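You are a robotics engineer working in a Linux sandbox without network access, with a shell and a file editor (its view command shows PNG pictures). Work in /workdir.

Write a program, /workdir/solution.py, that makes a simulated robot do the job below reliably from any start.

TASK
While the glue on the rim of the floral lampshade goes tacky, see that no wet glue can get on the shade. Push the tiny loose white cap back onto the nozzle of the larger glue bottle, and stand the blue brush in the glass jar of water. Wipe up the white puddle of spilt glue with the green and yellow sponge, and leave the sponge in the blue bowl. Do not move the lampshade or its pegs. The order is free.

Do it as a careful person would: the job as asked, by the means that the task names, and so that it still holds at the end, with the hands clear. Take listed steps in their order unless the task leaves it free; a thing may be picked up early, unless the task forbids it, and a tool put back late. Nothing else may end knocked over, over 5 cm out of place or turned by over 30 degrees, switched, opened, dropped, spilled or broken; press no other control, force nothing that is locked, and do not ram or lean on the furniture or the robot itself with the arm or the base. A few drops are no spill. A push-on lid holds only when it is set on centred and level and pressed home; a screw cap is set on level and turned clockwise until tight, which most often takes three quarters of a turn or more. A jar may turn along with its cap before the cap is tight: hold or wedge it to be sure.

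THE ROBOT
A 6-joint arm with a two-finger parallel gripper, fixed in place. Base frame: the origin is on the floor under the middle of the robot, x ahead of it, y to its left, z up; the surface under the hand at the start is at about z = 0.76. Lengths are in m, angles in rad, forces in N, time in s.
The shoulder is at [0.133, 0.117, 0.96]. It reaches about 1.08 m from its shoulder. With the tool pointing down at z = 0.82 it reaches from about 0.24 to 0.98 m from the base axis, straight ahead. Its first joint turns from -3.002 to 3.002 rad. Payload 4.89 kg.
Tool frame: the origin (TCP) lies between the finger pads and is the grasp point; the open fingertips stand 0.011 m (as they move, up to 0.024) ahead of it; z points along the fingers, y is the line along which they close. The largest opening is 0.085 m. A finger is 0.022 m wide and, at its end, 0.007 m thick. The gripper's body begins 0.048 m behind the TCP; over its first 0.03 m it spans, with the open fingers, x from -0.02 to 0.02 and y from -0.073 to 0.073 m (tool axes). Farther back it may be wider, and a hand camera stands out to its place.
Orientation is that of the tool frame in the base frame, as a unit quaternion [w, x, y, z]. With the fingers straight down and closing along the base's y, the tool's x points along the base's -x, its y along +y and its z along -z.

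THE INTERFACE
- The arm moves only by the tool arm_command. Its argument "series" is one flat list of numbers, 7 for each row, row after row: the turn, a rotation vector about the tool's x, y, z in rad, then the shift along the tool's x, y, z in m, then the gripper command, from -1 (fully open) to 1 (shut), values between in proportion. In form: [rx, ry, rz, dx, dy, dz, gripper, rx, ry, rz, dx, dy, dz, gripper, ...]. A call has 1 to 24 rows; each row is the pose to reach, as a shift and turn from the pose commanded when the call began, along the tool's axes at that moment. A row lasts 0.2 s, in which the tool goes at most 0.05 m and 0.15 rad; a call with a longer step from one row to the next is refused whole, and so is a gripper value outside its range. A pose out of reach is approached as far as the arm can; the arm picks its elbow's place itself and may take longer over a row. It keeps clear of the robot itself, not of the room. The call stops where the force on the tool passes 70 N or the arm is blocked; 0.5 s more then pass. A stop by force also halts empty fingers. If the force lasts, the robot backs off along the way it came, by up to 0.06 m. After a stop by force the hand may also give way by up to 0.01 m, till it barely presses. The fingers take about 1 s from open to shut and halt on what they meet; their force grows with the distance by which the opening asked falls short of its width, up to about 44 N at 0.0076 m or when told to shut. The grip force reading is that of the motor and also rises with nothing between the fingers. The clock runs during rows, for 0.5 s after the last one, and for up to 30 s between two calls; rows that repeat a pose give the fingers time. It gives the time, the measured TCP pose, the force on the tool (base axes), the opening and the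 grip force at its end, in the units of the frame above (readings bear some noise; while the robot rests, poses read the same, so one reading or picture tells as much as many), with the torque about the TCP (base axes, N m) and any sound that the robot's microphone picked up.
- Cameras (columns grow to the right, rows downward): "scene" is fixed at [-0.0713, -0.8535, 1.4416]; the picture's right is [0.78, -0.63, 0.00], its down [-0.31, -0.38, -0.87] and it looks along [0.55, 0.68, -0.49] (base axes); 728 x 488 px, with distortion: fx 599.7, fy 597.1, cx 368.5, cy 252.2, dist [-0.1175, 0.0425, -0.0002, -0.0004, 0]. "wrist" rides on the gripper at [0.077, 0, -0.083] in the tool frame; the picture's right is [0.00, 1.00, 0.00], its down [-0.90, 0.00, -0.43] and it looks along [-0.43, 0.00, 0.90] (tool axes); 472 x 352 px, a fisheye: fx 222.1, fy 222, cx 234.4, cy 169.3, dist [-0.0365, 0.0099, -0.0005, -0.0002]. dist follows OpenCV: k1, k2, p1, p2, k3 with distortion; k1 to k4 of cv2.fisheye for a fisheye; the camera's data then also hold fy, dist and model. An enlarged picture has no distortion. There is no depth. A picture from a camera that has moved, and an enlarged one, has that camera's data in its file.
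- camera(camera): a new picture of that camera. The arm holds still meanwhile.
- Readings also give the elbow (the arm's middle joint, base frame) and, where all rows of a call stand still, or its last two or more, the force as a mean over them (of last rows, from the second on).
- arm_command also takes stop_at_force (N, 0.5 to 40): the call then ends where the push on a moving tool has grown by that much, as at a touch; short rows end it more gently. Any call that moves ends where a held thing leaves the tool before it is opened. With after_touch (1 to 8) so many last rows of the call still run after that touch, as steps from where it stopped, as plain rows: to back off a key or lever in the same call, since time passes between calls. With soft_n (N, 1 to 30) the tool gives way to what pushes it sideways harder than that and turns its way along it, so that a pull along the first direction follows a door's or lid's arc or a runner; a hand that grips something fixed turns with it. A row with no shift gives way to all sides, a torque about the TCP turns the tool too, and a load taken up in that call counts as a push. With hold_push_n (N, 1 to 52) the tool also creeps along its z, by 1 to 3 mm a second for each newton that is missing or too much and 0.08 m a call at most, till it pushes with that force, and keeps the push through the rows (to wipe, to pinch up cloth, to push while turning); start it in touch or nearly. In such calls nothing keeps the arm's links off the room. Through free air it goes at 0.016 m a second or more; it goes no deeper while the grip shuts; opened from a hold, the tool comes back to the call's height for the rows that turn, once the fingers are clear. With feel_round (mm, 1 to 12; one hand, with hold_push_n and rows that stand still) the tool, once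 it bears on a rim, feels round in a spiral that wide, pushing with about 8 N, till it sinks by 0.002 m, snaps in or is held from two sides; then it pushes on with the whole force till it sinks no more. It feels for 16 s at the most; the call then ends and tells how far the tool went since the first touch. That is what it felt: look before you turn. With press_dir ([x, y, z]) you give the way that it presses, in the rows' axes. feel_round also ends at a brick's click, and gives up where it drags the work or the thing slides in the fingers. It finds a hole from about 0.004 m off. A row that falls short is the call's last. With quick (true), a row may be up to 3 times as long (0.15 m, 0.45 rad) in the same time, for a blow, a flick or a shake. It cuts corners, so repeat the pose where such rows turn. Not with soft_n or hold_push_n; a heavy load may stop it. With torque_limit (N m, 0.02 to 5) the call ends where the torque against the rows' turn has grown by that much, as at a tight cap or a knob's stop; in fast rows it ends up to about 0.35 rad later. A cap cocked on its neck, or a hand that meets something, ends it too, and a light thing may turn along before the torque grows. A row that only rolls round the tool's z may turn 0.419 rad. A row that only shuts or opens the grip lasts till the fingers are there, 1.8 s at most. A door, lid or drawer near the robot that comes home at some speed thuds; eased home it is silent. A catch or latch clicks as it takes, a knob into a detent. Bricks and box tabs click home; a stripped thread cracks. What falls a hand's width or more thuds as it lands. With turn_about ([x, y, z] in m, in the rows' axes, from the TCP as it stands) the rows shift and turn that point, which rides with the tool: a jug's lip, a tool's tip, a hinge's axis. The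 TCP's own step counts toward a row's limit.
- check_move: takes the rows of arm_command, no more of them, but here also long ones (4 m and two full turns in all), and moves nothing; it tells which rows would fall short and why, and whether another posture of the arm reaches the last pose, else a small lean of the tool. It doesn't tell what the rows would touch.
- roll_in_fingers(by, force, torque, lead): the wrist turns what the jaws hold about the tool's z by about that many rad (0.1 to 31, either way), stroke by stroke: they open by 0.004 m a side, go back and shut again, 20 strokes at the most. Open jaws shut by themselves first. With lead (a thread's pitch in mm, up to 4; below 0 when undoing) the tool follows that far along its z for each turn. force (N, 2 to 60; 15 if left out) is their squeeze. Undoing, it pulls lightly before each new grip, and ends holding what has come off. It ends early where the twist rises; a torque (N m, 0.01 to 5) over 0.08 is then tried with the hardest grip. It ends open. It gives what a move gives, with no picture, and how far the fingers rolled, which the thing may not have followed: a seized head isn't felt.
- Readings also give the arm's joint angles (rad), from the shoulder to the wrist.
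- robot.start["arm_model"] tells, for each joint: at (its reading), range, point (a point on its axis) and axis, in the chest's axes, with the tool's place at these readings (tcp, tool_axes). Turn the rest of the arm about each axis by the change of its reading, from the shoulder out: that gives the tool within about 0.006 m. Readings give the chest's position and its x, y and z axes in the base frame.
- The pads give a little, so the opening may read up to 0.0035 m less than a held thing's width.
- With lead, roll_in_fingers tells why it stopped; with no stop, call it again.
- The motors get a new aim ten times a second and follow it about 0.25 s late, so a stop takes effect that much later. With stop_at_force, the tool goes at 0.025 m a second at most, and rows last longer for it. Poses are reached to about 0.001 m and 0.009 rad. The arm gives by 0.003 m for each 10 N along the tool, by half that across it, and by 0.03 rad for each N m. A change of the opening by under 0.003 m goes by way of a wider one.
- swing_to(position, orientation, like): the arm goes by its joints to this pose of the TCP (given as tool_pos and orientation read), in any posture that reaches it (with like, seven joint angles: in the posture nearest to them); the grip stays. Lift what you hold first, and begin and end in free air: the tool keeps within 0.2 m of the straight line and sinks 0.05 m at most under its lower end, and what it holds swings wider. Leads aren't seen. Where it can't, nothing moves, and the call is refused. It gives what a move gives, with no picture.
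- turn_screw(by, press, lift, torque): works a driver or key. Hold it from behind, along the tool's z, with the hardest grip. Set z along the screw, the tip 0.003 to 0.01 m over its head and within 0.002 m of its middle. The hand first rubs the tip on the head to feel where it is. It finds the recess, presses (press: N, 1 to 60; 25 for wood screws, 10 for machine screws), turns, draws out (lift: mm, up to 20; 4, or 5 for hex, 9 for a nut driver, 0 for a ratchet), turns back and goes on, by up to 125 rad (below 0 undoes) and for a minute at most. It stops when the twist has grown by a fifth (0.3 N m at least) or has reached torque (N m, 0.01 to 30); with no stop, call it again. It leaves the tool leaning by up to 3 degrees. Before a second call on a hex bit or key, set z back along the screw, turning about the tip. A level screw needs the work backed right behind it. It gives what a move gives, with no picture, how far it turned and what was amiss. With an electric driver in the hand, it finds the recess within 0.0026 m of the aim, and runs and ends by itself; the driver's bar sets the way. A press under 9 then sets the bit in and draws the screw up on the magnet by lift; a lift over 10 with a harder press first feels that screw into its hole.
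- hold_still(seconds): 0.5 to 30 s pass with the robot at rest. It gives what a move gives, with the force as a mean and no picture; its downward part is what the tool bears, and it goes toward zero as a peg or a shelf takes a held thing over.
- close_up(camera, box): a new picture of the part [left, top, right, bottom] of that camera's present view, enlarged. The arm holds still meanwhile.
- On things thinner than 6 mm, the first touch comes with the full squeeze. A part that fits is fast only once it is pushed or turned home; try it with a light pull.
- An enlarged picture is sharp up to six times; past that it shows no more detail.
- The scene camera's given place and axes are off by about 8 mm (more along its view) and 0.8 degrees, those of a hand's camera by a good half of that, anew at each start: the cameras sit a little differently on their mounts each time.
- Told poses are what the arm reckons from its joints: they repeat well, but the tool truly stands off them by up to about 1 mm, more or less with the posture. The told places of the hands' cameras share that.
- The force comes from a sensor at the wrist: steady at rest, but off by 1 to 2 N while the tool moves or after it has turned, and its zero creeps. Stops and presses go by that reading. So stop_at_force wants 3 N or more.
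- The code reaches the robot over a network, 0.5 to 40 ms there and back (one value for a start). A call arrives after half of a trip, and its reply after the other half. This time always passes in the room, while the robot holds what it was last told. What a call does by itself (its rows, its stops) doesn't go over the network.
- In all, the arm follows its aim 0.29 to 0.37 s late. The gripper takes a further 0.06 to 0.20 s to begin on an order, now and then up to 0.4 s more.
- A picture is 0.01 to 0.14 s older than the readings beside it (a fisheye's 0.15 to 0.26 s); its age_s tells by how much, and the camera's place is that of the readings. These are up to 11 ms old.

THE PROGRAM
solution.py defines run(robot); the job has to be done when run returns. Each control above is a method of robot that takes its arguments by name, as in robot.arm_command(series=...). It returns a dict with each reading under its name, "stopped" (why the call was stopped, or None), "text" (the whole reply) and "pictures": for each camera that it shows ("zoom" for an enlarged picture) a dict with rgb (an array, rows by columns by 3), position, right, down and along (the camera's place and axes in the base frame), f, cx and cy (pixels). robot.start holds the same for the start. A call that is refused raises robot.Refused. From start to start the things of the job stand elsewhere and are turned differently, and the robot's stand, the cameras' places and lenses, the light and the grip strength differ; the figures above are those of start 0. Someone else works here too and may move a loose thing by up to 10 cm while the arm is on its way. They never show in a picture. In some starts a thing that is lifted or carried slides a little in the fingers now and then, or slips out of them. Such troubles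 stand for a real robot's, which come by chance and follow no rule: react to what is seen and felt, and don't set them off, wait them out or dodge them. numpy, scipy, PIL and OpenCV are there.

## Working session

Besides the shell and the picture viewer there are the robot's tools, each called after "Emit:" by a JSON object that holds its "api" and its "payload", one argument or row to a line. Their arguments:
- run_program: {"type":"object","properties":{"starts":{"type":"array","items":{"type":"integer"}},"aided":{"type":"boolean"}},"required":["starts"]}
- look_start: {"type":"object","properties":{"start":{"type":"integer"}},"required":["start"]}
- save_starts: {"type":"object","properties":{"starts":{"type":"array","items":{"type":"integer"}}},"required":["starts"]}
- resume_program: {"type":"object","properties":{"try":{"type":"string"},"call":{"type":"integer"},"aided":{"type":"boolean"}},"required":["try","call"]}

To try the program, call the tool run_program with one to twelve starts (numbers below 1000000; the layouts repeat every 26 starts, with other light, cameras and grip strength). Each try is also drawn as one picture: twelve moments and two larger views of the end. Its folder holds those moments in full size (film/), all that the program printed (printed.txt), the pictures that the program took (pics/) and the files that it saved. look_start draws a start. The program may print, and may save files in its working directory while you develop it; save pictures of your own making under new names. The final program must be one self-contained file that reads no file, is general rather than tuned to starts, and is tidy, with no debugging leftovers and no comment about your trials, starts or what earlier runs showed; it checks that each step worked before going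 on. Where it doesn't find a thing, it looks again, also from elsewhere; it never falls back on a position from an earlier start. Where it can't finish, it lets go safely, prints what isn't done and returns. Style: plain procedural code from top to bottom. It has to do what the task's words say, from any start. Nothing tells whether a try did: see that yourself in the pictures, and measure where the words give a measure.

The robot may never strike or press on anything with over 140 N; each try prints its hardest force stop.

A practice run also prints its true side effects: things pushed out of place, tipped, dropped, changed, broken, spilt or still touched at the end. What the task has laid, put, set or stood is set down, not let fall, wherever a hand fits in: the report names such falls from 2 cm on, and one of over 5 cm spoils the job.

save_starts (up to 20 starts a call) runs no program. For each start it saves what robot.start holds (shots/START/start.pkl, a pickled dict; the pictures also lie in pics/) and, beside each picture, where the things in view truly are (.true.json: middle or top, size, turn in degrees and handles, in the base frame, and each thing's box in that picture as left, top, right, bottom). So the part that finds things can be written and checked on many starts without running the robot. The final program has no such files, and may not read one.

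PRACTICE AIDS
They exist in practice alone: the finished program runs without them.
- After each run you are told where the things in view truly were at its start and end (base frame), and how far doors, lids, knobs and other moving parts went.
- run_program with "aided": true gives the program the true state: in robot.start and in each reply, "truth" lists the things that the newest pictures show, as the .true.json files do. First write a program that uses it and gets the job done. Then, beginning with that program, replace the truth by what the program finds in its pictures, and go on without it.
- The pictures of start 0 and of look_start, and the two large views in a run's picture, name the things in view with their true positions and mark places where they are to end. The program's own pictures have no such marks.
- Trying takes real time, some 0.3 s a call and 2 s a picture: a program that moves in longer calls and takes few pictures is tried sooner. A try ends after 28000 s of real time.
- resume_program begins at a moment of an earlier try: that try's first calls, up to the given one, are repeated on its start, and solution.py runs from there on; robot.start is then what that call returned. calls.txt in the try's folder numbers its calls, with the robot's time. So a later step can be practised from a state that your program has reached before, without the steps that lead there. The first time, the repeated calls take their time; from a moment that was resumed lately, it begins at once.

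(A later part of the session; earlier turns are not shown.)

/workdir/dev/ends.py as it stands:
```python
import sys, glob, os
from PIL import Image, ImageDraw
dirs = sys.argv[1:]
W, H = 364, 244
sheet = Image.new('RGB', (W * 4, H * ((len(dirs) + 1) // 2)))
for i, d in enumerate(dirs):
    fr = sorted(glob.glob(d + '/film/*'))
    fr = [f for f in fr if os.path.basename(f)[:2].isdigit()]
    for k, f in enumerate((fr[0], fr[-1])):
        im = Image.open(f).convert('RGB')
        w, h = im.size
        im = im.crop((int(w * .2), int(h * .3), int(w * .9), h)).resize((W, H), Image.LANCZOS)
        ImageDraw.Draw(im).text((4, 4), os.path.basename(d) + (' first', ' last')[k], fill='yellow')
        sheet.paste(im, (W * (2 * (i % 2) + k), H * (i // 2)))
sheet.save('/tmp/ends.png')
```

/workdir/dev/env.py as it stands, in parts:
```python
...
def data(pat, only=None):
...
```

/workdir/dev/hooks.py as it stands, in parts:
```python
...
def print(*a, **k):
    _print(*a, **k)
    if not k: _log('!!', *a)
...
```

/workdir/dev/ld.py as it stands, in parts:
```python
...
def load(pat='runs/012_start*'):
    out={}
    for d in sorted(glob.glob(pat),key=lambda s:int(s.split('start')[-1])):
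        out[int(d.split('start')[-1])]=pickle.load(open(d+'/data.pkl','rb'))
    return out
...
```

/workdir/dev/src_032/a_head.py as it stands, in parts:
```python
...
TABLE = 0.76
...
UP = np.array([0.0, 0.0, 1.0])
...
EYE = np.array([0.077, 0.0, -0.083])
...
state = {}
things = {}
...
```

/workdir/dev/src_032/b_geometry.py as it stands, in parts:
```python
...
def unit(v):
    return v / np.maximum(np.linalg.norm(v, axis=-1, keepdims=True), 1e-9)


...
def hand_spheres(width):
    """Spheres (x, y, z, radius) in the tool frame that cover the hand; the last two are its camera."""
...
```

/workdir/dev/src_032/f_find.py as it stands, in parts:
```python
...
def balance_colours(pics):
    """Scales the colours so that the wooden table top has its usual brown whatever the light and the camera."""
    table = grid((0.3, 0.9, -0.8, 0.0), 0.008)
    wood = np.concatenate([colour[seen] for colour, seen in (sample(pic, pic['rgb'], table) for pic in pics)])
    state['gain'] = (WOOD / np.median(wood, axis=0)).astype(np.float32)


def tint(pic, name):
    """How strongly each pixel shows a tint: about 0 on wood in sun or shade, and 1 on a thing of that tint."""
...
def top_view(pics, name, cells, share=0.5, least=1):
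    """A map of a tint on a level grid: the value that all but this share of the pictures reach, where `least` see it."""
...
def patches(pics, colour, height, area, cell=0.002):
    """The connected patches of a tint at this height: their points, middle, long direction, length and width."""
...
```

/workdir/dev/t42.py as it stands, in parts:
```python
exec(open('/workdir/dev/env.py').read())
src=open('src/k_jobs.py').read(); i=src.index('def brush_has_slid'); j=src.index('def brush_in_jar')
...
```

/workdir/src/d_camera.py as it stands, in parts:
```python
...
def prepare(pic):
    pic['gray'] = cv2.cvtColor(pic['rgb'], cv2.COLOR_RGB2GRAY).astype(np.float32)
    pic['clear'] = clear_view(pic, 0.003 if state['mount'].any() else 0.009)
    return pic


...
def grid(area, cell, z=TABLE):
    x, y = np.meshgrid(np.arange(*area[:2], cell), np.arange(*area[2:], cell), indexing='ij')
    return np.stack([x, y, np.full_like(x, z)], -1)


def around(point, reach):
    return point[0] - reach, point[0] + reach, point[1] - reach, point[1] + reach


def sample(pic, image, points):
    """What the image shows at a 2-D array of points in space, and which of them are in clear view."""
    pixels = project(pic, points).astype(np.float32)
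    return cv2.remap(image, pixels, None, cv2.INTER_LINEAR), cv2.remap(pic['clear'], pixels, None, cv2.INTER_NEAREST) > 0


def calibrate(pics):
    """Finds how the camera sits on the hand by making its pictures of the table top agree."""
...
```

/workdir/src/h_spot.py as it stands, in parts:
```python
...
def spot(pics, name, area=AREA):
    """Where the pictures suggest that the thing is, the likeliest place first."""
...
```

View /tmp/a.png

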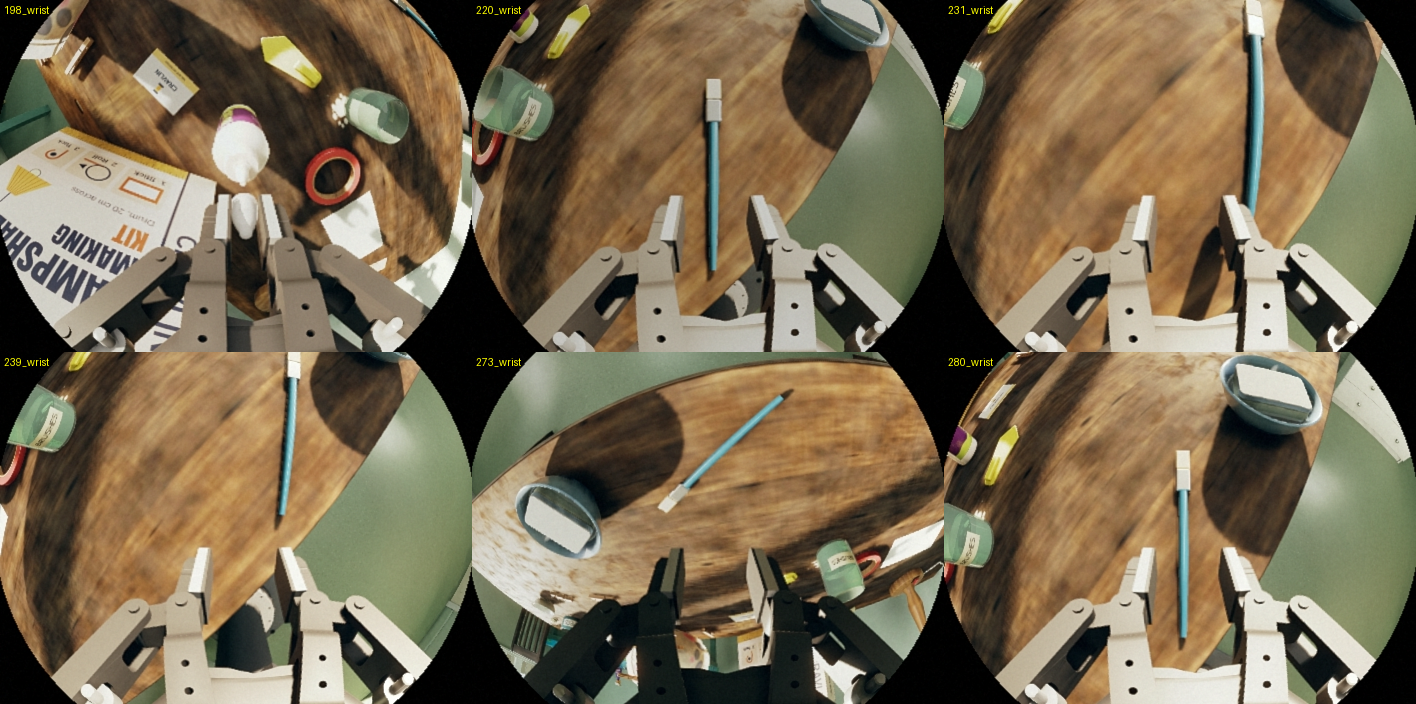

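Emit:
{"api": "run_program", "payload": {
  "starts": [406,407,408,409,410,411]
}}

```text
start 406: the program ran to its end; ended at 314 s after 230 calls; force stops 0; side effects: none; picture: runs/046_start406/film.png
truly, at the start (base frame, m): glue nozzle middle [0.715, -0.534, 0.919], turned 172.0 degrees; glue brush middle [0.413, -0.244, 0.764], turned -70.0 degrees; brush jar middle [0.56, -0.27, 0.805], turned -90.0 degrees; sponge middle [0.57, -0.48, 0.776]; water bowl middle [0.364, -0.602, 0.783], turned -102.0 degrees; light bulb middle [0.865, 0.1, 1.087], turned -90.0 degrees; shade ring middle [0.865, 0.1, 1.03], turned -90.0 degrees; lining panel middle [0.635, 0.0, 0.76], turned -86.0 degrees; double-sided tape roll middle [0.65, -0.18, 0.766], turned -90.0 degrees
truly, at the end (base frame, m): glue nozzle middle [0.715, -0.533, 0.919], turned 172.0 degrees; glue brush middle [0.566, -0.293, 0.855], turned 106.0 degrees; brush jar middle [0.56, -0.27, 0.805], turned -90.0 degrees; sponge middle [0.365, -0.604, 0.79]; water bowl middle [0.364, -0.602, 0.783], turned -102.0 degrees; nozzle cap middle [0.715, -0.533, 0.934], turned -78.0 degrees; tucking tool middle [0.636, -0.381, 0.765], turned -65.0 degrees; large glue bottle middle [0.715, -0.533, 0.834], turned 172.0 degrees; double-sided tape roll middle [0.65, -0.18, 0.766], turned -90.0 degrees; clothes peg middle [0.757, -0.639, 0.91], turned 17.0 degrees; kit box lid middle [0.922, -0.389, 0.914], turned to 0.0 degrees (shut 0.0, open 170.0)
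truly, parts that move: kit box lid turns from 0 (shut) to 170 (open) degrees: 0 at the start, 0 to 0 on the way, 0 at the end; peg lever turns from 0 (shut) to 15 (open) degrees: 7.3 at the start, 7.3 to 7.3 on the way, 7.3 at the end; peg lever turns from 0 (shut) to 15 (open) degrees: 7.3 at the start, 7.3 to 7.3 on the way, 7.3 at the end; peg lever turns from 0 (shut) to 15 (open) degrees: 7.3 at the start, 7.3 to 7.3 on the way, 7.3 at the end; peg lever turns from 0 (shut) to 15 (open) degrees: -0 at the start, -0 to -0 on the way, -0 at the end; peg lever turns from 0 (shut) to 15 (open) degrees: 7.3 at the start, 7.3 to 7.3 on the way, 7.3 at the end; lamp switch turns from -11 (shut) to 11 (open) degrees: -11 at the start, -11 to -11 on the way, -11 at the end; peg lever turns from 0 (shut) to 15 (open) degrees: -0 at the start, -0 to -0 on the way, -0 at the end
All done.

start 407: the program ran to its end; ended at 310 s after 230 calls; force stops 0; side effects: none; picture: runs/046_start407/film.png
truly, at the start (base frame, m): glue nozzle middle [0.816, -0.479, 0.919], turned -160.0 degrees; glue brush middle [0.442, -0.171, 0.764], turned 142.0 degrees; brush jar middle [0.592, -0.206, 0.805], turned 15.0 degrees; sponge middle [0.62, -0.43, 0.776]; water bowl middle [0.416, -0.74, 0.783], turned -7.0 degrees; lining panel middle [0.685, 0.05, 0.76], turned -86.0 degrees; double-sided tape roll middle [0.7, -0.13, 0.766], turned -90.0 degrees; swing tag middle [0.66, 0.24, 0.76], turned -10.0 degrees; lamp switch middle [0.865, 0.15, 0.796], turned to -11.0 degrees (shut -11.0, open 11.0)
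truly, at the end (base frame, m): glue nozzle middle [0.817, -0.479, 0.919], turned -160.0 degrees; glue brush middle [0.578, -0.191, 0.846], turned -47.0 degrees; brush jar middle [0.592, -0.206, 0.805], turned 15.0 degrees; sponge middle [0.417, -0.742, 0.79]; water bowl middle [0.416, -0.74, 0.783], turned -7.0 degrees; nozzle cap middle [0.817, -0.479, 0.934], turned -77.0 degrees; tucking tool middle [0.686, -0.331, 0.765], turned -65.0 degrees; clothes peg middle [0.807, -0.589, 0.91], turned 17.0 degrees; peg lever middle [0.812, -0.594, 0.907], turned to 7.3 degrees (shut 0.0, open 15.0)
truly, parts that move: lamp switch turns from -11 (shut) to 11 (open) degrees: -11 at the start, -11 to -11 on the way, -11 at the end; peg lever turns from 0 (shut) to 15 (open) degrees: 7.3 at the start, 7.3 to 7.3 on the way, 7.3 at the end; peg lever turns from 0 (shut) to 15 (open) degrees: 7.3 at the start, 7.3 to 7.3 on the way, 7.3 at the end; peg lever turns from 0 (shut) to 15 (open) degrees: 7.3 at the start, 7.3 to 7.3 on the way, 7.3 at the end; peg lever turns from 0 (shut) to 15 (open) degrees: -0 at the start, -0 to -0 on the way, -0 at the end; peg lever turns from 0 (shut) to 15 (open) degrees: -0 at the start, -0 to -0 on the way, -0 at the end; kit box lid turns from 0 (shut) to 170 (open) degrees: 0 at the start, 0 to 0 on the way, 0 at the end; peg lever turns from 0 (shut) to 15 (open) degrees: 7.3 at the start, 7.3 to 7.3 on the way, 7.3 at the end
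All done.

start 408: the program ran to its end; ended at 316 s after 230 calls; force stops 0; side effects: none; picture: runs/046_start408/film.png
truly, at the start (base frame, m): glue nozzle middle [0.724, -0.328, 0.919], turned 81.0 degrees; glue brush middle [0.393, -0.358, 0.764], turned 68.0 degrees; brush jar middle [0.56, -0.27, 0.805], turned -90.0 degrees; sponge middle [0.57, -0.48, 0.776]; water bowl middle [0.393, -0.626, 0.783], turned -20.0 degrees; light bulb middle [0.865, 0.1, 1.087], turned -90.0 degrees; shade ring middle [0.865, 0.1, 1.03], turned -90.0 degrees; lining panel middle [0.635, 0.0, 0.76], turned -86.0 degrees; swing tag middle [0.61, 0.19, 0.76], turned -10.0 degrees
truly, at the end (base frame, m): glue nozzle middle [0.725, -0.328, 0.919], turned 81.0 degrees; glue brush middle [0.566, -0.247, 0.854], turned -105.0 degrees; brush jar middle [0.56, -0.27, 0.805], turned -90.0 degrees; sponge middle [0.394, -0.627, 0.79]; water bowl middle [0.393, -0.626, 0.783], turned -20.0 degrees; nozzle cap middle [0.725, -0.328, 0.934], turned -91.0 degrees; large glue bottle middle [0.725, -0.328, 0.834], turned 81.0 degrees; tucking tool middle [0.636, -0.382, 0.765], turned -65.0 degrees; double-sided tape roll middle [0.65, -0.18, 0.766], turned -90.0 degrees; clothes peg middle [0.757, -0.639, 0.91], turned 17.0 degrees; kit box lid middle [0.922, -0.389, 0.914], turned to 0.0 degrees (shut 0.0, open 170.0)
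truly, parts that move: kit box lid turns from 0 (shut) to 170 (open) degrees: 0 at the start, 0 to 0 on the way, 0 at the end; peg lever turns from 0 (shut) to 15 (open) degrees: 7.3 at the start, 7.3 to 7.3 on the way, 7.3 at the end; peg lever turns from 0 (shut) to 15 (open) degrees: 7.3 at the start, 7.3 to 7.3 on the way, 7.3 at the end; peg lever turns from 0 (shut) to 15 (open) degrees: 7.3 at the start, 7.3 to 7.3 on the way, 7.3 at the end; peg lever turns from 0 (shut) to 15 (open) degrees: -0 at the start, -0 to -0 on the way, -0 at the end; peg lever turns from 0 (shut) to 15 (open) degrees: 7.3 at the start, -0 to 7.3 on the way, 7.3 at the end; lamp switch turns from -11 (shut) to 11 (open) degrees: -11 at the start, -11 to -11 on the way, -11 at the end; peg lever turns from 0 (shut) to 15 (open) degrees: -0 at the start, -0 to -0 on the way, -0 at the end
All done.

start 409: the program ran to its end; ended at 314 s after 231 calls; force stops 0; side effects: none; picture: runs/046_start409/film.png
truly, at the start (base frame, m): glue nozzle middle [0.72, -0.341, 0.919], turned -144.0 degrees; glue brush middle [0.333, -0.216, 0.764], turned 78.0 degrees; brush jar middle [0.51, -0.27, 0.805], turned -90.0 degrees; sponge middle [0.52, -0.48, 0.776]; water bowl middle [0.299, -0.775, 0.783], turned -43.0 degrees; tucking tool middle [0.586, -0.382, 0.765], turned -65.0 degrees; large glue bottle middle [0.72, -0.341, 0.834], turned -144.0 degrees; double-sided tape roll middle [0.6, -0.18, 0.766], turned -90.0 degrees; nozzle cap middle [0.65, -0.45, 0.774], turned -90.0 degrees
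truly, at the end (base frame, m): glue nozzle middle [0.72, -0.341, 0.919], turned -144.0 degrees; glue brush middle [0.516, -0.247, 0.855], turned -105.0 degrees; brush jar middle [0.51, -0.27, 0.805], turned -90.0 degrees; sponge middle [0.299, -0.776, 0.79]; water bowl middle [0.299, -0.775, 0.783], turned -43.0 degrees; nozzle cap middle [0.72, -0.341, 0.934], turned -90.0 degrees; large glue bottle middle [0.72, -0.341, 0.834], turned -144.0 degrees; tucking tool middle [0.586, -0.382, 0.765], turned -65.0 degrees; kit box lid middle [0.872, -0.389, 0.914], turned to 0.0 degrees (shut 0.0, open 170.0); double-sided tape roll middle [0.6, -0.18, 0.766], turned -90.0 degrees; lampshade kit box middle [0.887, -0.371, 0.914], turned -52.0 degrees; clothes peg middle [0.707, -0.639, 0.91], turned 17.0 degrees; peg lever middle [0.712, -0.644, 0.907], turned to 7.3 degrees (shut 0.0, open 15.0)
truly, parts that move: kit box lid turns from 0 (shut) to 170 (open) degrees: 0 at the start, 0 to 0 on the way, 0 at the end; peg lever turns from 0 (shut) to 15 (open) degrees: 7.3 at the start, 7.3 to 7.3 on the way, 7.3 at the end; peg lever turns from 0 (shut) to 15 (open) degrees: 7.3 at the start, 7.3 to 7.3 on the way, 7.3 at the end; peg lever turns from 0 (shut) to 15 (open) degrees: 7.3 at the start, 7.3 to 7.3 on the way, 7.3 at the end; peg lever turns from 0 (shut) to 15 (open) degrees: 7.3 at the start, 7.3 to 7.3 on the way, 7.3 at the end; peg lever turns from 0 (shut) to 15 (open) degrees: -0 at the start, -0 to -0 on the way, -0 at the end; peg lever turns from 0 (shut) to 15 (open) degrees: 7.3 at the start, 7.3 to 7.3 on the way, 7.3 at the end; lamp switch turns from -11 (shut) to 11 (open) degrees: -11 at the start, -11 to -11 on the way, -11 at the end
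All done.

start 410: the program ran to its end; ended at 310 s after 230 calls; force stops 0; side effects: none; picture: runs/046_start410/film.png
truly, at the start (base frame, m): glue nozzle middle [0.752, -0.356, 0.919], turned -79.0 degrees; glue brush middle [0.465, -0.296, 0.764], turned -72.0 degrees; brush jar middle [0.56, -0.27, 0.805], turned -90.0 degrees; sponge middle [0.547, -0.726, 0.776]; water bowl middle [0.454, -0.48, 0.783], turned -179.0 degrees; tucking tool middle [0.636, -0.382, 0.765], turned -65.0 degrees; large glue bottle middle [0.752, -0.356, 0.834], turned -79.0 degrees
truly, at the end (base frame, m): glue nozzle middle [0.752, -0.356, 0.919], turned -79.0 degrees; glue brush middle [0.565, -0.294, 0.854], turned 105.0 degrees; brush jar middle [0.56, -0.27, 0.805], turned -90.0 degrees; sponge middle [0.455, -0.481, 0.79]; water bowl middle [0.454, -0.48, 0.783], turned -179.0 degrees; nozzle cap middle [0.752, -0.356, 0.934], turned -78.0 degrees; large glue bottle middle [0.752, -0.356, 0.834], turned -79.0 degrees; tucking tool middle [0.636, -0.382, 0.765], turned -65.0 degrees; double-sided tape roll middle [0.65, -0.18, 0.766], turned -90.0 degrees; clothes peg middle [0.757, -0.639, 0.91], turned 17.0 degrees; kit box lid middle [0.922, -0.389, 0.914], turned to 0.0 degrees (shut 0.0, open 170.0)
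truly, parts that move: kit box lid turns from 0 (shut) to 170 (open) degrees: 0 at the start, 0 to 0 on the way, 0 at the end; peg lever turns from 0 (shut) to 15 (open) degrees: 7.3 at the start, 7.3 to 7.3 on the way, 7.3 at the end; peg lever turns from 0 (shut) to 15 (open) degrees: 7.3 at the start, 7.3 to 7.3 on the way, 7.3 at the end; peg lever turns from 0 (shut) to 15 (open) degrees: 7.3 at the start, 7.3 to 7.3 on the way, 7.3 at the end; peg lever turns from 0 (shut) to 15 (open) degrees: 7.3 at the start, 7.3 to 7.3 on the way, 7.3 at the end; peg lever turns from 0 (shut) to 15 (open) degrees: -0 at the start, -0 to -0 on the way, -0 at the end; lamp switch turns from -11 (shut) to 11 (open) degrees: -11 at the start, -11 to -11 on the way, -11 at the end; peg lever turns from 0 (shut) to 15 (open) degrees: 7.3 at the start, 7.3 to 7.3 on the way, 7.3 at the end
All done.

start 411: the program ran to its end; ended at 428 s after 339 calls; force stops 0; side effects: none; picture: runs/046_start411/film.png
truly, at the start (base frame, m): glue nozzle middle [0.706, -0.335, 0.919], turned -68.0 degrees; glue brush middle [0.236, -0.259, 0.764], turned 108.0 degrees; brush jar middle [0.51, -0.27, 0.805], turned -90.0 degrees; sponge middle [0.52, -0.48, 0.776]; water bowl middle [0.32, -0.73, 0.783], turned -111.0 degrees; tucking tool middle [0.586, -0.381, 0.765], turned -65.0 degrees; large glue bottle middle [0.706, -0.335, 0.834], turned -67.0 degrees; nozzle cap middle [0.65, -0.45, 0.774], turned -90.0 degrees; clothes peg middle [0.707, -0.639, 0.91], turned 17.0 degrees; double-sided tape roll middle [0.6, -0.18, 0.766], turned -90.0 degrees; peg lever middle [0.712, -0.644, 0.907], turned to 7.3 degrees (shut 0.0, open 15.0); clothes peg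 middle [0.703, -0.628, 0.846], turned 19.0 degrees; peg lever middle [0.708, -0.634, 0.847], turned to 7.3 degrees (shut 0.0, open 15.0); kit box lid middle [0.872, -0.389, 0.914], turned to 0.0 degrees (shut 0.0, open 170.0); business card middle [0.755, -0.446, 0.76], turned -77.0 degrees; lampshade kit box middle [0.887, -0.37, 0.914], turned -52.0 degrees
truly, at the end (base frame, m): glue nozzle middle [0.706, -0.335, 0.919], turned -67.0 degrees; glue brush middle [0.505, -0.251, 0.846], turned -75.0 degrees; brush jar middle [0.51, -0.27, 0.805], turned -90.0 degrees; sponge middle [0.321, -0.731, 0.79]; water bowl middle [0.32, -0.73, 0.783], turned -111.0 degrees; nozzle cap middle [0.706, -0.335, 0.934], turned -92.0 degrees; large glue bottle middle [0.706, -0.335, 0.834], turned -67.0 degrees; tucking tool middle [0.586, -0.381, 0.765], turned -65.0 degrees; kit box lid middle [0.872, -0.389, 0.914], turned to 0.0 degrees (shut 0.0, open 170.0); double-sided tape roll middle [0.6, -0.18, 0.766], turned -90.0 degrees; clothes peg middle [0.707, -0.639, 0.91], turned 17.0 degrees; lampshade kit box middle [0.887, -0.37, 0.914], turned -52.0 degrees; peg lever middle [0.712, -0.644, 0.907], turned to 7.3 degrees (shut 0.0, open 15.0)
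truly, parts that move: peg lever turns from 0 (shut) to 15 (open) degrees: 7.3 at the start, 7.3 to 7.3 on the way, 7.3 at the end; peg lever turns from 0 (shut) to 15 (open) degrees: 7.3 at the start, 7.3 to 7.3 on the way, 7.3 at the end; kit box lid turns from 0 (shut) to 170 (open) degrees: 0 at the start, 0 to 0 on the way, 0 at the end; peg lever turns from 0 (shut) to 15 (open) degrees: 7.3 at the start, 7.3 to 7.3 on the way, 7.3 at the end; peg lever turns from 0 (shut) to 15 (open) degrees: 7.3 at the start, 7.3 to 7.3 on the way, 7.3 at the end; peg lever turns from 0 (shut) to 15 (open) degrees: -0 at the start, -0 to -0 on the way, -0 at the end; lamp switch turns from -11 (shut) to 11 (open) degrees: -11 at the start, -11 to -11 on the way, -11 at the end; peg lever turns from 0 (shut) to 15 (open) degrees: -0 at the start, -0 to -0 on the way, -0 at the end
All done.
```

```bash
cd /workdir && cp solution.py dev/final_045.py && python3 dev/ends.py runs/046_start4?? && d=runs/046_start411; awk '$2>110' $d/calls.txt | grep -v check_move | awk '{printf "%s:%s ", $2,substr($4,1,2)}' | cut -c1-2600; echo; ls $d/pics | grep -v json | tail -n +29 | tr '\n' ' '
```

```text
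112.6:ar 114.8:ar 115.8:ho 115.9:ca 115.9:cl 117.2:ar 118.2:ar 120.3:ar 121.3:ho 121.3:ca 123.6:ar 124.7:ar 127.0:ar 127.8:ar 130.0:ar 131.1:ho 132.5:ar 137.0:ho 142.5:ar 148.0:ar 153.4:ar 158.9:ar 164.4:ar 169.8:ar 175.3:ar 176.6:ar 178.3:ar 179.3:ho 179.3:ca 179.4:cl 181.9:ar 182.9:ho 182.9:ca 183.0:cl 184.4:ar 185.2:ar 188.2:ar 189.3:ho 190.3:ho 190.3:ca 191.5:ar 192.8:ar 194.3:ar 195.3:ho 195.3:ca 199.1:ar 200.2:ho 200.2:ca 205.0:ar 206.0:ho 206.1:ca 206.1:cl 209.9:ar 211.0:ho 211.0:ca 211.0:cl 214.0:ar 216.7:ar 217.8:ho 217.8:ca 217.8:cl 219.7:ar 220.6:ar 222.9:ar 223.7:ar 224.8:ho 224.8:ca 226.2:ar 227.3:ar 229.9:ar 231.0:ho 231.0:ca 231.0:cl 232.6:ar 233.5:ar 234.5:ho 235.4:ar 239.3:ar 240.4:ho 244.4:ar 245.3:ar 247.0:ar 248.0:ar 250.1:ar 251.1:ho 251.1:ca 254.9:ar 255.9:ho 255.9:ca 259.8:ar 260.8:ho 260.8:ca 262.0:ar 266.1:ar 267.1:ho 267.1:ca 268.3:ar 269.3:ho 269.3:ca 271.5:ar 272.5:ho 272.5:ca 273.7:ar 274.7:ho 274.7:ca 276.8:ar 277.9:ho 277.9:ca 279.0:ar 280.0:ho 280.1:ca 281.8:ar 282.8:ho 282.8:ca 283.9:ar 285.0:ho 285.0:ca 286.9:ar 288.0:ho 288.0:ca 289.1:ar 290.1:ho 290.2:ca 292.1:ar 293.1:ho 293.2:ca 294.3:ar 295.3:ho 295.4:ca 297.1:ar 298.1:ho 298.2:ca 299.3:ar 300.3:ho 300.4:ca 301.9:ar 302.9:ho 302.9:ca 304.1:ar 305.1:ho 305.1:ca 306.7:ar 307.7:ho 307.7:ca 308.9:ar 309.9:ho 310.0:ca 311.7:ar 312.8:ho 312.8:ca 313.9:ar 314.9:ho 315.0:ca 318.5:ar 319.6:ho 319.6:ca 320.7:ar 321.7:ho 321.8:ca 324.7:ar 325.7:ho 325.7:ca 326.8:ar 327.9:ho 327.9:ca 331.2:ar 332.3:ho 332.3:ca 333.4:ar 334.4:ho 334.4:ca 340.0:ar 341.0:ho 341.1:ca 342.2:ar 343.2:ho 343.2:ca 350.1:ar 351.1:ho 351.1:ca 351.2:cl 363.5:ar 365.6:ar 366.6:ho 366.6:ca 366.7:cl 374.1:ar 375.2:ho 375.2:ca 375.3:cl 379.1:ar 380.2:ar 383.1:ar 384.1:ho 385.0:ar 386.0:ho 386.0:ca 387.9:ar 389.0:ar 394.2:ar 395.2:ho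 395.2:ca 395.3:cl 396.7:ar 397.7:ho 397.7:ca 402.2:ar 405.3:ar 406.3:ho 407.2:ar 408.2:ho 408.2:ca 409.8:ar 411.7:ar 413.5:ar 414.6:ho 414.6:ca 418.4:ar 419.4:ho 419.5:ca 422.9:ar 423.9:ho 423.9:ca 428.4:ar 

095_wrist.png 098_wrist.png 104_wrist.png 105_zoom.png 112_wrist.png 139_wrist.png 140_zoom.png 144_wrist.png 145_zoom.png 153_wrist.png 159_wrist.png 164_wrist.png 168_wrist.png 169_zoom.png 174_wrist.png 175_zoom.png 180_wrist.png 181_zoom.png 189_wrist.png 195_wrist.png 196_zoom.png 213_wrist.png 217_wrist.png 221_wrist.png 226_wrist.png 229_wrist.png 232_wrist.png 235_wrist.png 239_wrist.png 242_wrist.png 245_wrist.png 248_wrist.png 251_wrist.png 254_wrist.png 258_wrist.png 261_wrist.png 264_wrist.png 267_wrist.png 270_wrist.png 273_wrist.png 277_wrist.png 280_wrist.png 283_wrist.png 286_wrist.png 289_wrist.png 292_wrist.png 296_wrist.png 299_wrist.png 302_wrist.png 305_wrist.png 308_wrist.png 312_wrist.png 316_wrist.png 317_zoom.png 327_wrist.png 328_zoom.png 332_wrist.png 333_zoom.png 342_wrist.png 348_wrist.png 349_zoom.png 353_wrist.png 360_wrist.png 366_wrist.png 370_wrist.png 374_wrist.png 
```

View /tmp/ends.png

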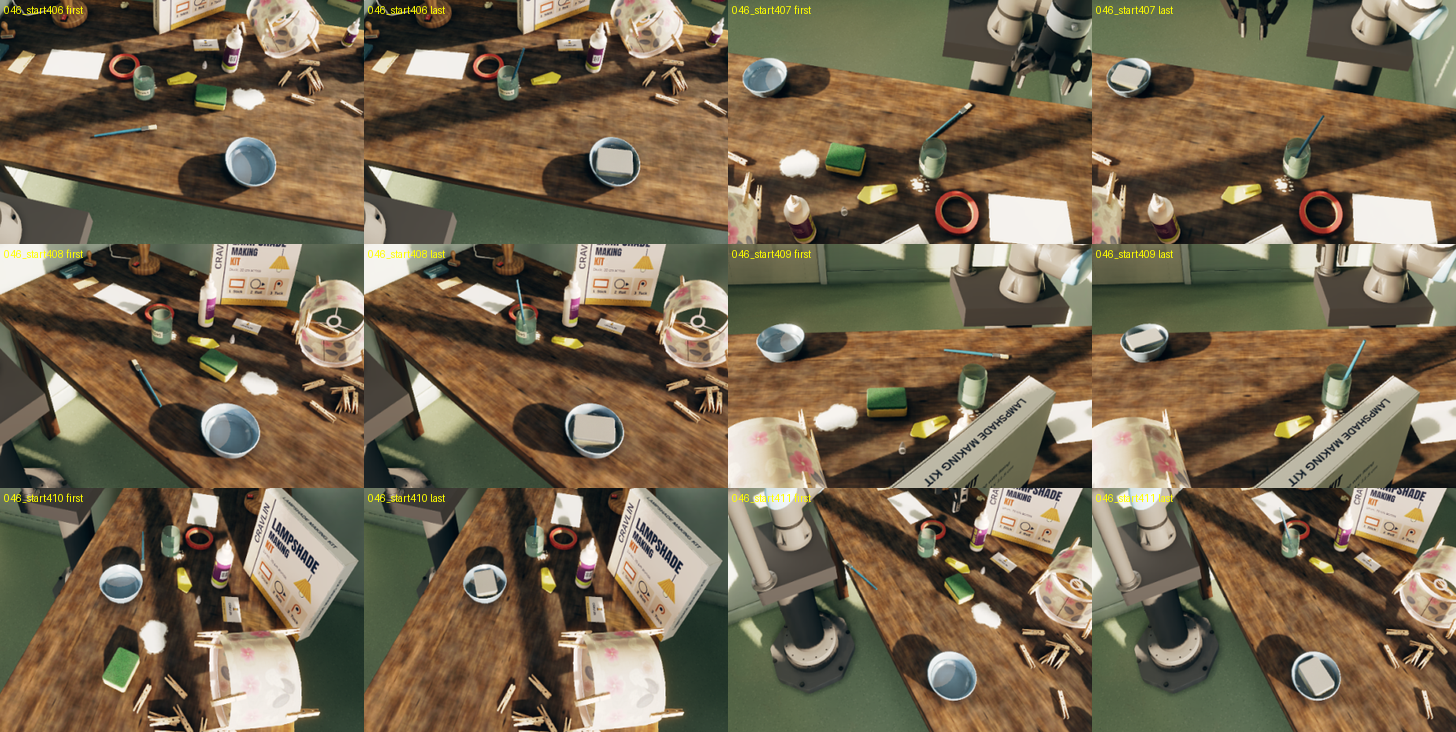

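View /workdir/runs/046_start411/film.png

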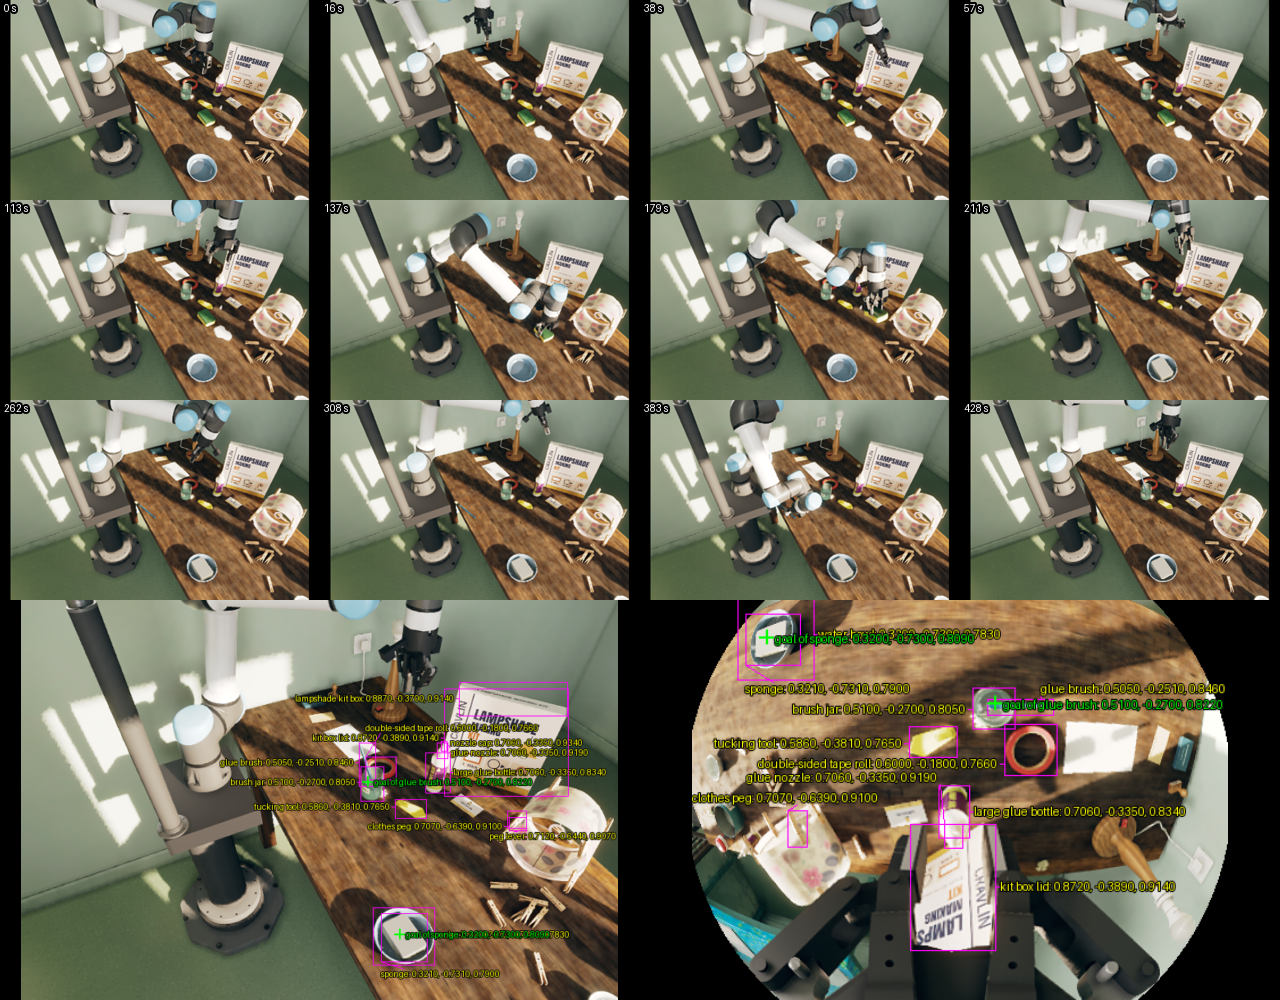

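```bash
cd /workdir && cat dev/env.py; cat runs/046_start411/pics/095_wrist.json; ls runs/046_start411/pics | grep -v json | head -30 | tr '\n' ' '
```

```text
"""exec this: loads src parts, gives data(pattern) generator with calibrated pics"""
import glob, pickle, os, time, sys
sys.path.insert(0,'/workdir/dev')
from ld import grid as sheet
for _f in sorted(glob.glob('/workdir/src/*.py')): exec(compile(open(_f).read(),_f,'exec'))
def data(pat, only=None):
    for d in sorted(glob.glob(pat),key=lambda s:int(s.split('start')[-1])):
        s=int(d.split('start')[-1])
        if only and s not in only: continue
        D=pickle.load(open(d+'/data.pkl','rb')); state.clear(); things.clear(); state['held']=None; state['last']={}; state['failed']=[]
        state['arm']=measure_arm(D['start'])
        for p in D['pics']:
            if 'pose' not in p:
                R=p['R']; p['pose']=np.r_[p['p'],np.arctan2(-R[0,1],R[1,1]),np.arctan2(R[2,0],-R[2,2])]; p['width']=0.085
            if 'hand' not in p: p['hand']=hand_spheres(p['width'])[:-2]
        if 'mount' in D and int(d.split('/')[-1][:3])>16: state['mount']=D['mount']
        elif os.path.exists(d+'/mount2.npy'): state['mount']=np.load(d+'/mount2.npy')
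        else:
            state['mount']=np.zeros(6); t=time.time(); e=calibrate([prepare(p) for p in D['pics']]); np.save(d+'/mount2.npy',state['mount'])
            print('calibrated',s,np.round(state['mount']*1000,1),'%.2f'%(e*1000),'%.1fs'%(time.time()-t))
        for p in D['pics']: prepare(p)
        yield s,D
def turbo(v,lo,hi):
    return cv2.applyColorMap(np.clip((v-lo)/(hi-lo)*255,0,255).astype(np.uint8),cv2.COLORMAP_TURBO)[...,::-1].copy()
class Fake:
    class Refused(Exception): pass
    def check_move(s,series): return {}
def world(pat, only=None, fresh=False):
    for d in sorted(glob.glob(pat),key=lambda s:int(s.split('start')[-1])):
        if only and int(d.split('start')[-1]) not in only: continue
        for s,D in data(d):
            pics=D['pics']; balance_colours(pics)
            if os.path.exists(d+'/world.pkl') and not fresh:
                things.update(pickle.load(open(d+'/world.pkl','rb'))[1])
            else:
                for name in ('bottle','jar','bowl','sponge','brush','cap','puddle'):
                    for g in spot(pics,name)[:1]: things[name]=g
                pickle.dump((None,dict(things)),open(d+'/world.pkl','wb'))
            map_obstacles(pics)
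            state.update(pose=np.array([0.5,-0.4,1.1,0,0.]),opening=0.036,reply={'grip_width':0.036}); state['frame']=axes(state['pose'])
            yield s,D
{"position": [0.5017, -0.3804, 1.2423], "right": [0.9465, -0.3227, 0.0016], "down": [-0.2923, -0.8554, 0.4276], "along": [-0.1366, -0.4051, -0.904], "f": 222.1, "cx": 234.4, "cy": 169.3, "fy": 222.0, "dist": [-0.0365, 0.0099, -0.0005, -0.0002], "model": "fisheye", "age_s": 0.216}000_scene.png 000_wrist.png 004_wrist.png 008_wrist.png 011_wrist.png 015_wrist.png 018_wrist.png 022_wrist.png 025_wrist.png 029_wrist.png 032_wrist.png 036_wrist.png 039_wrist.png 043_wrist.png 046_wrist.png 050_wrist.png 053_wrist.png 056_wrist.png 060_wrist.png 063_wrist.png 067_wrist.png 070_wrist.png 074_wrist.png 077_wrist.png 081_wrist.png 084_wrist.png 088_wrist.png 091_wrist.png 095_wrist.png 098_wrist.png 
```

```bash
cd /workdir && cat > dev/fromfilm.py <<'EOF'
"""exec after env.py: loads the survey pictures of a run of the final program"""
import json
from PIL import Image
def load_pic(f, width=0.085):
    p = json.load(open(f[:-4] + '.json'))
    for k in ('position', 'right', 'down', 'along'): p[k] = np.array(p[k])
    p['rgb'] = np.array(Image.open(f).convert('RGB'))
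    y = p['right']; a = np.arctan2(0.43, 0.90)
    z = np.cos(a) * p['along'] - np.sin(a) * p['down']; x = np.cross(y, z)
    R = np.column_stack([x, y, z])
    p['pose'] = np.r_[p['position'] - R @ EYE, np.arctan2(-R[0, 1], R[1, 1]), np.arctan2(R[2, 0], -R[2, 2])]
    p['hand'] = hand_spheres(width)[:-2]
    return p
def survey_of(d):
    state.clear(); things.clear(); state.update(held=None, last={}, failed=[], mount=np.zeros(6))
    pics = [load_pic(f) for f in sorted(glob.glob(d + '/pics/*_wrist.png'))[1:29]]
    if os.path.exists(d + '/mount2.npy'): state['mount'] = np.load(d + '/mount2.npy')
    else:
        calibrate([prepare(p) for p in pics]); np.save(d + '/mount2.npy', state['mount'])
    pics = [prepare(p) for p in pics]; balance_colours(pics)
    return pics
EOF
cat > dev/t51.py <<'EOF'
exec(open('/workdir/dev/env.py').read()); exec(open('/workdir/dev/fromfilm.py').read())
pics = survey_of('/workdir/runs/046_start411')
print(np.round(pics[0]['pose'],3), np.round(state['mount']*1000,1), state['gain'])
print(spot(pics,'brush'))
area=around((0.236,-0.259),0.13)
for p in patches(pics,'blue',0.005,area): print(np.round(p['at'],3), round(p['length'],3), round(p['width'],3), p['area'])
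cells=grid(area,0.001,TABLE+0.005)
ims=[np.repeat((255*top_view(pics,t,cells))[...,None],3,2).astype(np.uint8) for t in ('blue','handle','pale')]
for p in pics:
    im,seen=sample(p,p['rgb'],cells); off=p['position']-cells
    steep=np.linalg.norm(off[...,:2],axis=-1)<np.maximum(1.3*off[...,2],0.2)
    if (seen&steep)[130,130]: ims.append(im*(seen&steep)[...,None])
print(len(ims))
ims=ims[:15]+[ims[0]*0]*(15-len(ims[:15]))
Image.fromarray(np.vstack([np.hstack(ims[i:i+5]) for i in (0,5,10)])).save('/tmp/a.png')
EOF
python3 dev/t51.py
```

```text
[ 6.000e-01 -1.960e-01  1.159e+00  1.000e-03 -0.000e+00] [ 3.  -0.6 -7.1  6.2 -2.  -1.8] [0.9489051  0.91071427 0.9189189 ]
[{'at': array([ 0.20722556, -0.17216793,  0.765     ]), 'axis': array([ 3.21739689e-01, -9.46828164e-01,  2.23942852e-29]), 'score': np.float32(1.4233284)}]
[ 0.245 -0.285  0.76 ] 0.116 0.006 0.000372
13
```

View /tmp/a.png

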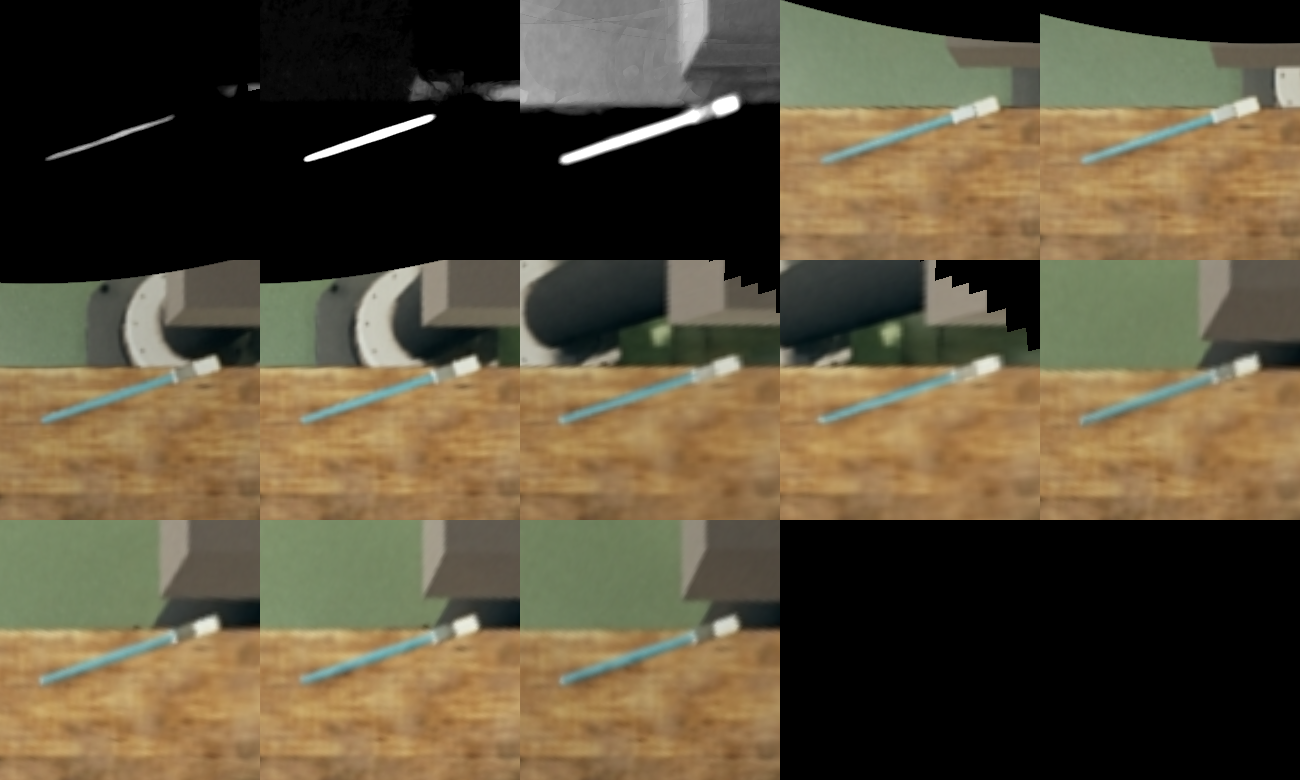

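```bash
cd /workdir && cat > dev/t52.py <<'EOF'
exec(open('/workdir/dev/env.py').read()); exec(open('/workdir/dev/fromfilm.py').read())
part=int(sys.argv[1])
seen_starts={}
for d in sorted(glob.glob('/workdir/runs/*_start*')):
    n=int(os.path.basename(d)[:3]); s=int(d.split('start')[-1])
    if n>=18 and len(glob.glob(d+'/pics/*_wrist.png'))>=29 and n not in range(35,45): seen_starts[s]=d
def brushes(pics,colour):
    global blue_lines
    def blue_lines(pics,area):
        for patch in patches(pics, colour, 0.005, area):
            if 0.06 < patch['length'] < 0.17 and patch['area'] < 0.016 * patch['length']:
                yield patch['points'].mean(0), np.linalg.eigh(np.cov(patch['points'].T))[1][:, 2], colour
    return spot(pics,'brush')
for i,(s,d) in enumerate(sorted(seen_starts.items())):
    if i%2!=part: continue
    if os.path.exists(d+'/data.pkl') and not os.path.exists(d+'/mount2.npy'):
        D=pickle.load(open(d+'/data.pkl','rb'))
        if 'mount' in D: np.save(d+'/mount2.npy',D['mount'])
    try: pics=survey_of(d)
    except Exception as e: print(s,'skip',e); continue
    a,b=brushes(pics,'blue'),brushes(pics,'handle')
    t=(a or b or [None])[0]
    if t is None: print(s,'none'); continue
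    strip=t['at']+np.arange(0.06,0.17,0.002)[:,None,None]*t['axis']+np.array([-0.003,-0.0015,0,0.0015,0.003])[:,None]*unit(np.cross(UP,t['axis']))
    for p in pics: tint(p,'blue'); p['b4']=p['blue']/4; p['h4']=p['handle']/4
    bl,hd=(4*np.median(top_view(pics,k,strip).max(1)) for k in ('b4','h4'))
    print(s,'blue %.2f handle %.2f'%(bl,hd),'| blue',[round(float(x['score']),2) for x in a],'| handle',[round(float(x['score']),2) for x in b],
          'diff %.0f mm'%(1000*np.linalg.norm(a[0]['at']-b[0]['at'])) if a and b else '',flush=True)
EOF
(python3 dev/t52.py 0 > /tmp/o0 2>&1 & python3 dev/t52.py 1 > /tmp/o1 2>&1; wait); cat /tmp/o0 /tmp/o1 | sort -k3 -n
```

```text
306 blue 0.57 handle 2.55 | blue [1.54] | handle [1.95, 1.06] diff 3 mm
411 blue 0.67 handle 2.45 | blue [1.42] | handle [1.76, 1.09] diff 2 mm
16 blue 0.68 handle 2.26 | blue [1.64] | handle [1.96, 1.09] diff 2 mm
21 blue 0.75 handle 3.27 | blue [1.56] | handle [1.62, 1.06] diff 1 mm
213 blue 0.76 handle 2.90 | blue [1.64, 1.25] | handle [1.96, 1.09] diff 1 mm
3 blue 0.80 handle 2.95 | blue [1.73, 1.04] | handle [1.95, 1.06] diff 0 mm
232 blue 0.82 handle 3.22 | blue [1.74, 1.26] | handle [1.95, 1.07] diff 0 mm
307 blue 0.82 handle 2.81 | blue [1.62] | handle [1.79, 1.08] diff 1 mm
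260 blue 0.83 handle 2.33 | blue [1.77] | handle [1.9, 1.05] diff 1 mm
300 blue 0.84 handle 2.55 | blue [1.78, 1.05] | handle [1.96, 1.04] diff 1 mm
263 blue 0.85 handle 2.16 | blue [1.74, 1.08] | handle [1.95, 1.08] diff 1 mm
406 blue 0.85 handle 2.98 | blue [1.82] | handle [1.96, 1.06] diff 1 mm
402 blue 0.88 handle 2.14 | blue [1.8, 1.03] | handle [1.97, 1.11] diff 2 mm
24 blue 0.90 handle 2.86 | blue [1.74, 1.35] | handle [1.97, 1.11] diff 3 mm
7 blue 0.93 handle 2.00 | blue [1.81] | handle [1.89] diff 2 mm
2 blue 0.95 handle 1.61 | blue [1.34, 1.09] | handle [1.38, 1.12] diff 1 mm
409 blue 1.01 handle 2.75 | blue [1.9, 1.11] | handle [1.9, 1.07] diff 2 mm
209 blue 1.02 handle 2.47 | blue [1.82, 1.09] | handle [1.87, 1.1] diff 2 mm
303 blue 1.02 handle 2.87 | blue [1.86, 1.04] | handle [1.85, 1.06] diff 3 mm
12 blue 1.03 handle 2.17 | blue [1.91, 1.11] | handle [1.97, 1.11] diff 1 mm
267 blue 1.06 handle 1.91 | blue [1.88] | handle [1.89] diff 1 mm
405 blue 1.08 handle 2.05 | blue [1.88, 1.0] | handle [1.95, 1.03] diff 4 mm
407 blue 1.08 handle 2.73 | blue [1.88, 1.04] | handle [1.88, 1.05] diff 2 mm
298 blue 1.09 handle 2.24 | blue [1.9, 1.1] | handle [1.97, 1.12] diff 1 mm
302 blue 1.09 handle 2.72 | blue [1.95, 1.08] | handle [1.96, 1.07] diff 1 mm
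404 blue 1.09 handle 3.01 | blue [1.93, 1.13] | handle [1.94, 1.03] diff 0 mm
14 blue 1.11 handle 3.26 | blue [1.94, 1.1] | handle [1.95] diff 1 mm
23 blue 1.11 handle 3.04 | blue [1.9, 1.15] | handle [1.89, 1.11] diff 2 mm
410 blue 1.16 handle 3.00 | blue [1.95, 1.06] | handle [1.95, 1.04] diff 0 mm
271 blue 1.20 handle 2.96 | blue [1.8, 1.09] | handle [1.79, 1.04] diff 1 mm
11 blue 1.21 handle 3.36 | blue [1.78, 1.09] | handle [1.78, 1.05] diff 1 mm
218 blue 1.21 handle 2.15 | blue [1.97, 1.01] | handle [1.95, 1.01] diff 2 mm
25 blue 1.21 handle 3.11 | blue [1.79, 1.06] | handle [1.76, 1.04] diff 2 mm
15 blue 1.24 handle 2.13 | blue [1.99, 1.02] | handle [1.97, 1.02] diff 1 mm
262 blue 1.25 handle 1.56 | blue [1.4, 1.13] | handle [1.36, 1.13] diff 2 mm
304 blue 1.27 handle 2.77 | blue [1.94, 1.07] | handle [1.93, 1.03] diff 0 mm
309 blue 1.28 handle 3.19 | blue [1.9, 1.15] | handle [1.86, 1.09] diff 2 mm
6 blue 1.29 handle 3.38 | blue [1.75, 1.13] | handle [1.74, 1.07] diff 2 mm
127 blue 1.32 handle 2.91 | blue [1.91, 1.15] | handle [1.9, 1.1] diff 0 mm
19 blue 1.32 handle 3.49 | blue [1.94, 1.12] | handle [1.89, 1.05] diff 3 mm
17 blue 1.35 handle 2.99 | blue [1.92, 1.07] | handle [1.89, 1.06] diff 1 mm
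301 blue 1.35 handle 2.02 | blue [1.97, 1.02] | handle [1.97, 1.02] diff 1 mm
138 blue 1.38 handle 3.16 | blue [1.96, 1.04] | handle [1.92, 1.04] diff 2 mm
401 blue 1.40 handle 3.17 | blue [1.78, 1.11] | handle [1.75, 1.05] diff 0 mm
9 blue 1.42 handle 2.59 | blue [1.63] | handle [1.61] diff 2 mm
18 blue 1.43 handle 2.95 | blue [1.96, 1.07] | handle [1.92, 1.03] diff 2 mm
269 blue 1.43 handle 2.50 | blue [1.67] | handle [1.64] diff 1 mm
8 blue 1.45 handle 3.02 | blue [1.96, 1.03] | handle [1.93, 1.02] diff 2 mm
400 blue 1.46 handle 2.32 | blue [1.97, 1.01] | handle [1.94, 1.01] diff 1 mm
408 blue 1.46 handle 2.88 | blue [1.95, 1.05] | handle [1.93, 1.02] diff 0 mm
305 blue 1.53 handle 3.59 | blue [1.95, 1.1] | handle [1.9, 1.05] diff 3 mm
13 blue 1.55 handle 1.58 | blue [1.95, 1.01] | handle [1.96, 1.06] diff 2 mm
212 blue 1.55 handle 1.56 | blue [1.62, 1.19] | handle [1.46, 1.17] diff 1 mm
294 blue 1.58 handle 3.14 | blue [1.99, 1.03] | handle [1.95, 1.03] diff 1 mm
20 blue 1.59 handle 2.99 | blue [1.93, 1.06] | handle [1.91, 1.04] diff 1 mm
230 blue 1.62 handle 1.59 | blue [1.98, 1.04] | handle [1.97, 1.04] diff 0 mm
233 blue 1.67 handle 3.40 | blue [1.79, 1.07] | handle [1.75, 1.06] diff 0 mm
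214 blue 1.70 handle 3.33 | blue [1.75, 1.1] | handle [1.74, 1.08] diff 0 mm
403 blue 1.70 handle 1.64 | blue [1.99, 1.07] | handle [1.95, 1.06] diff 1 mm
299 blue 1.72 handle 1.53 | blue [1.97, 1.07] | handle [1.93, 1.06] diff 1 mm
```

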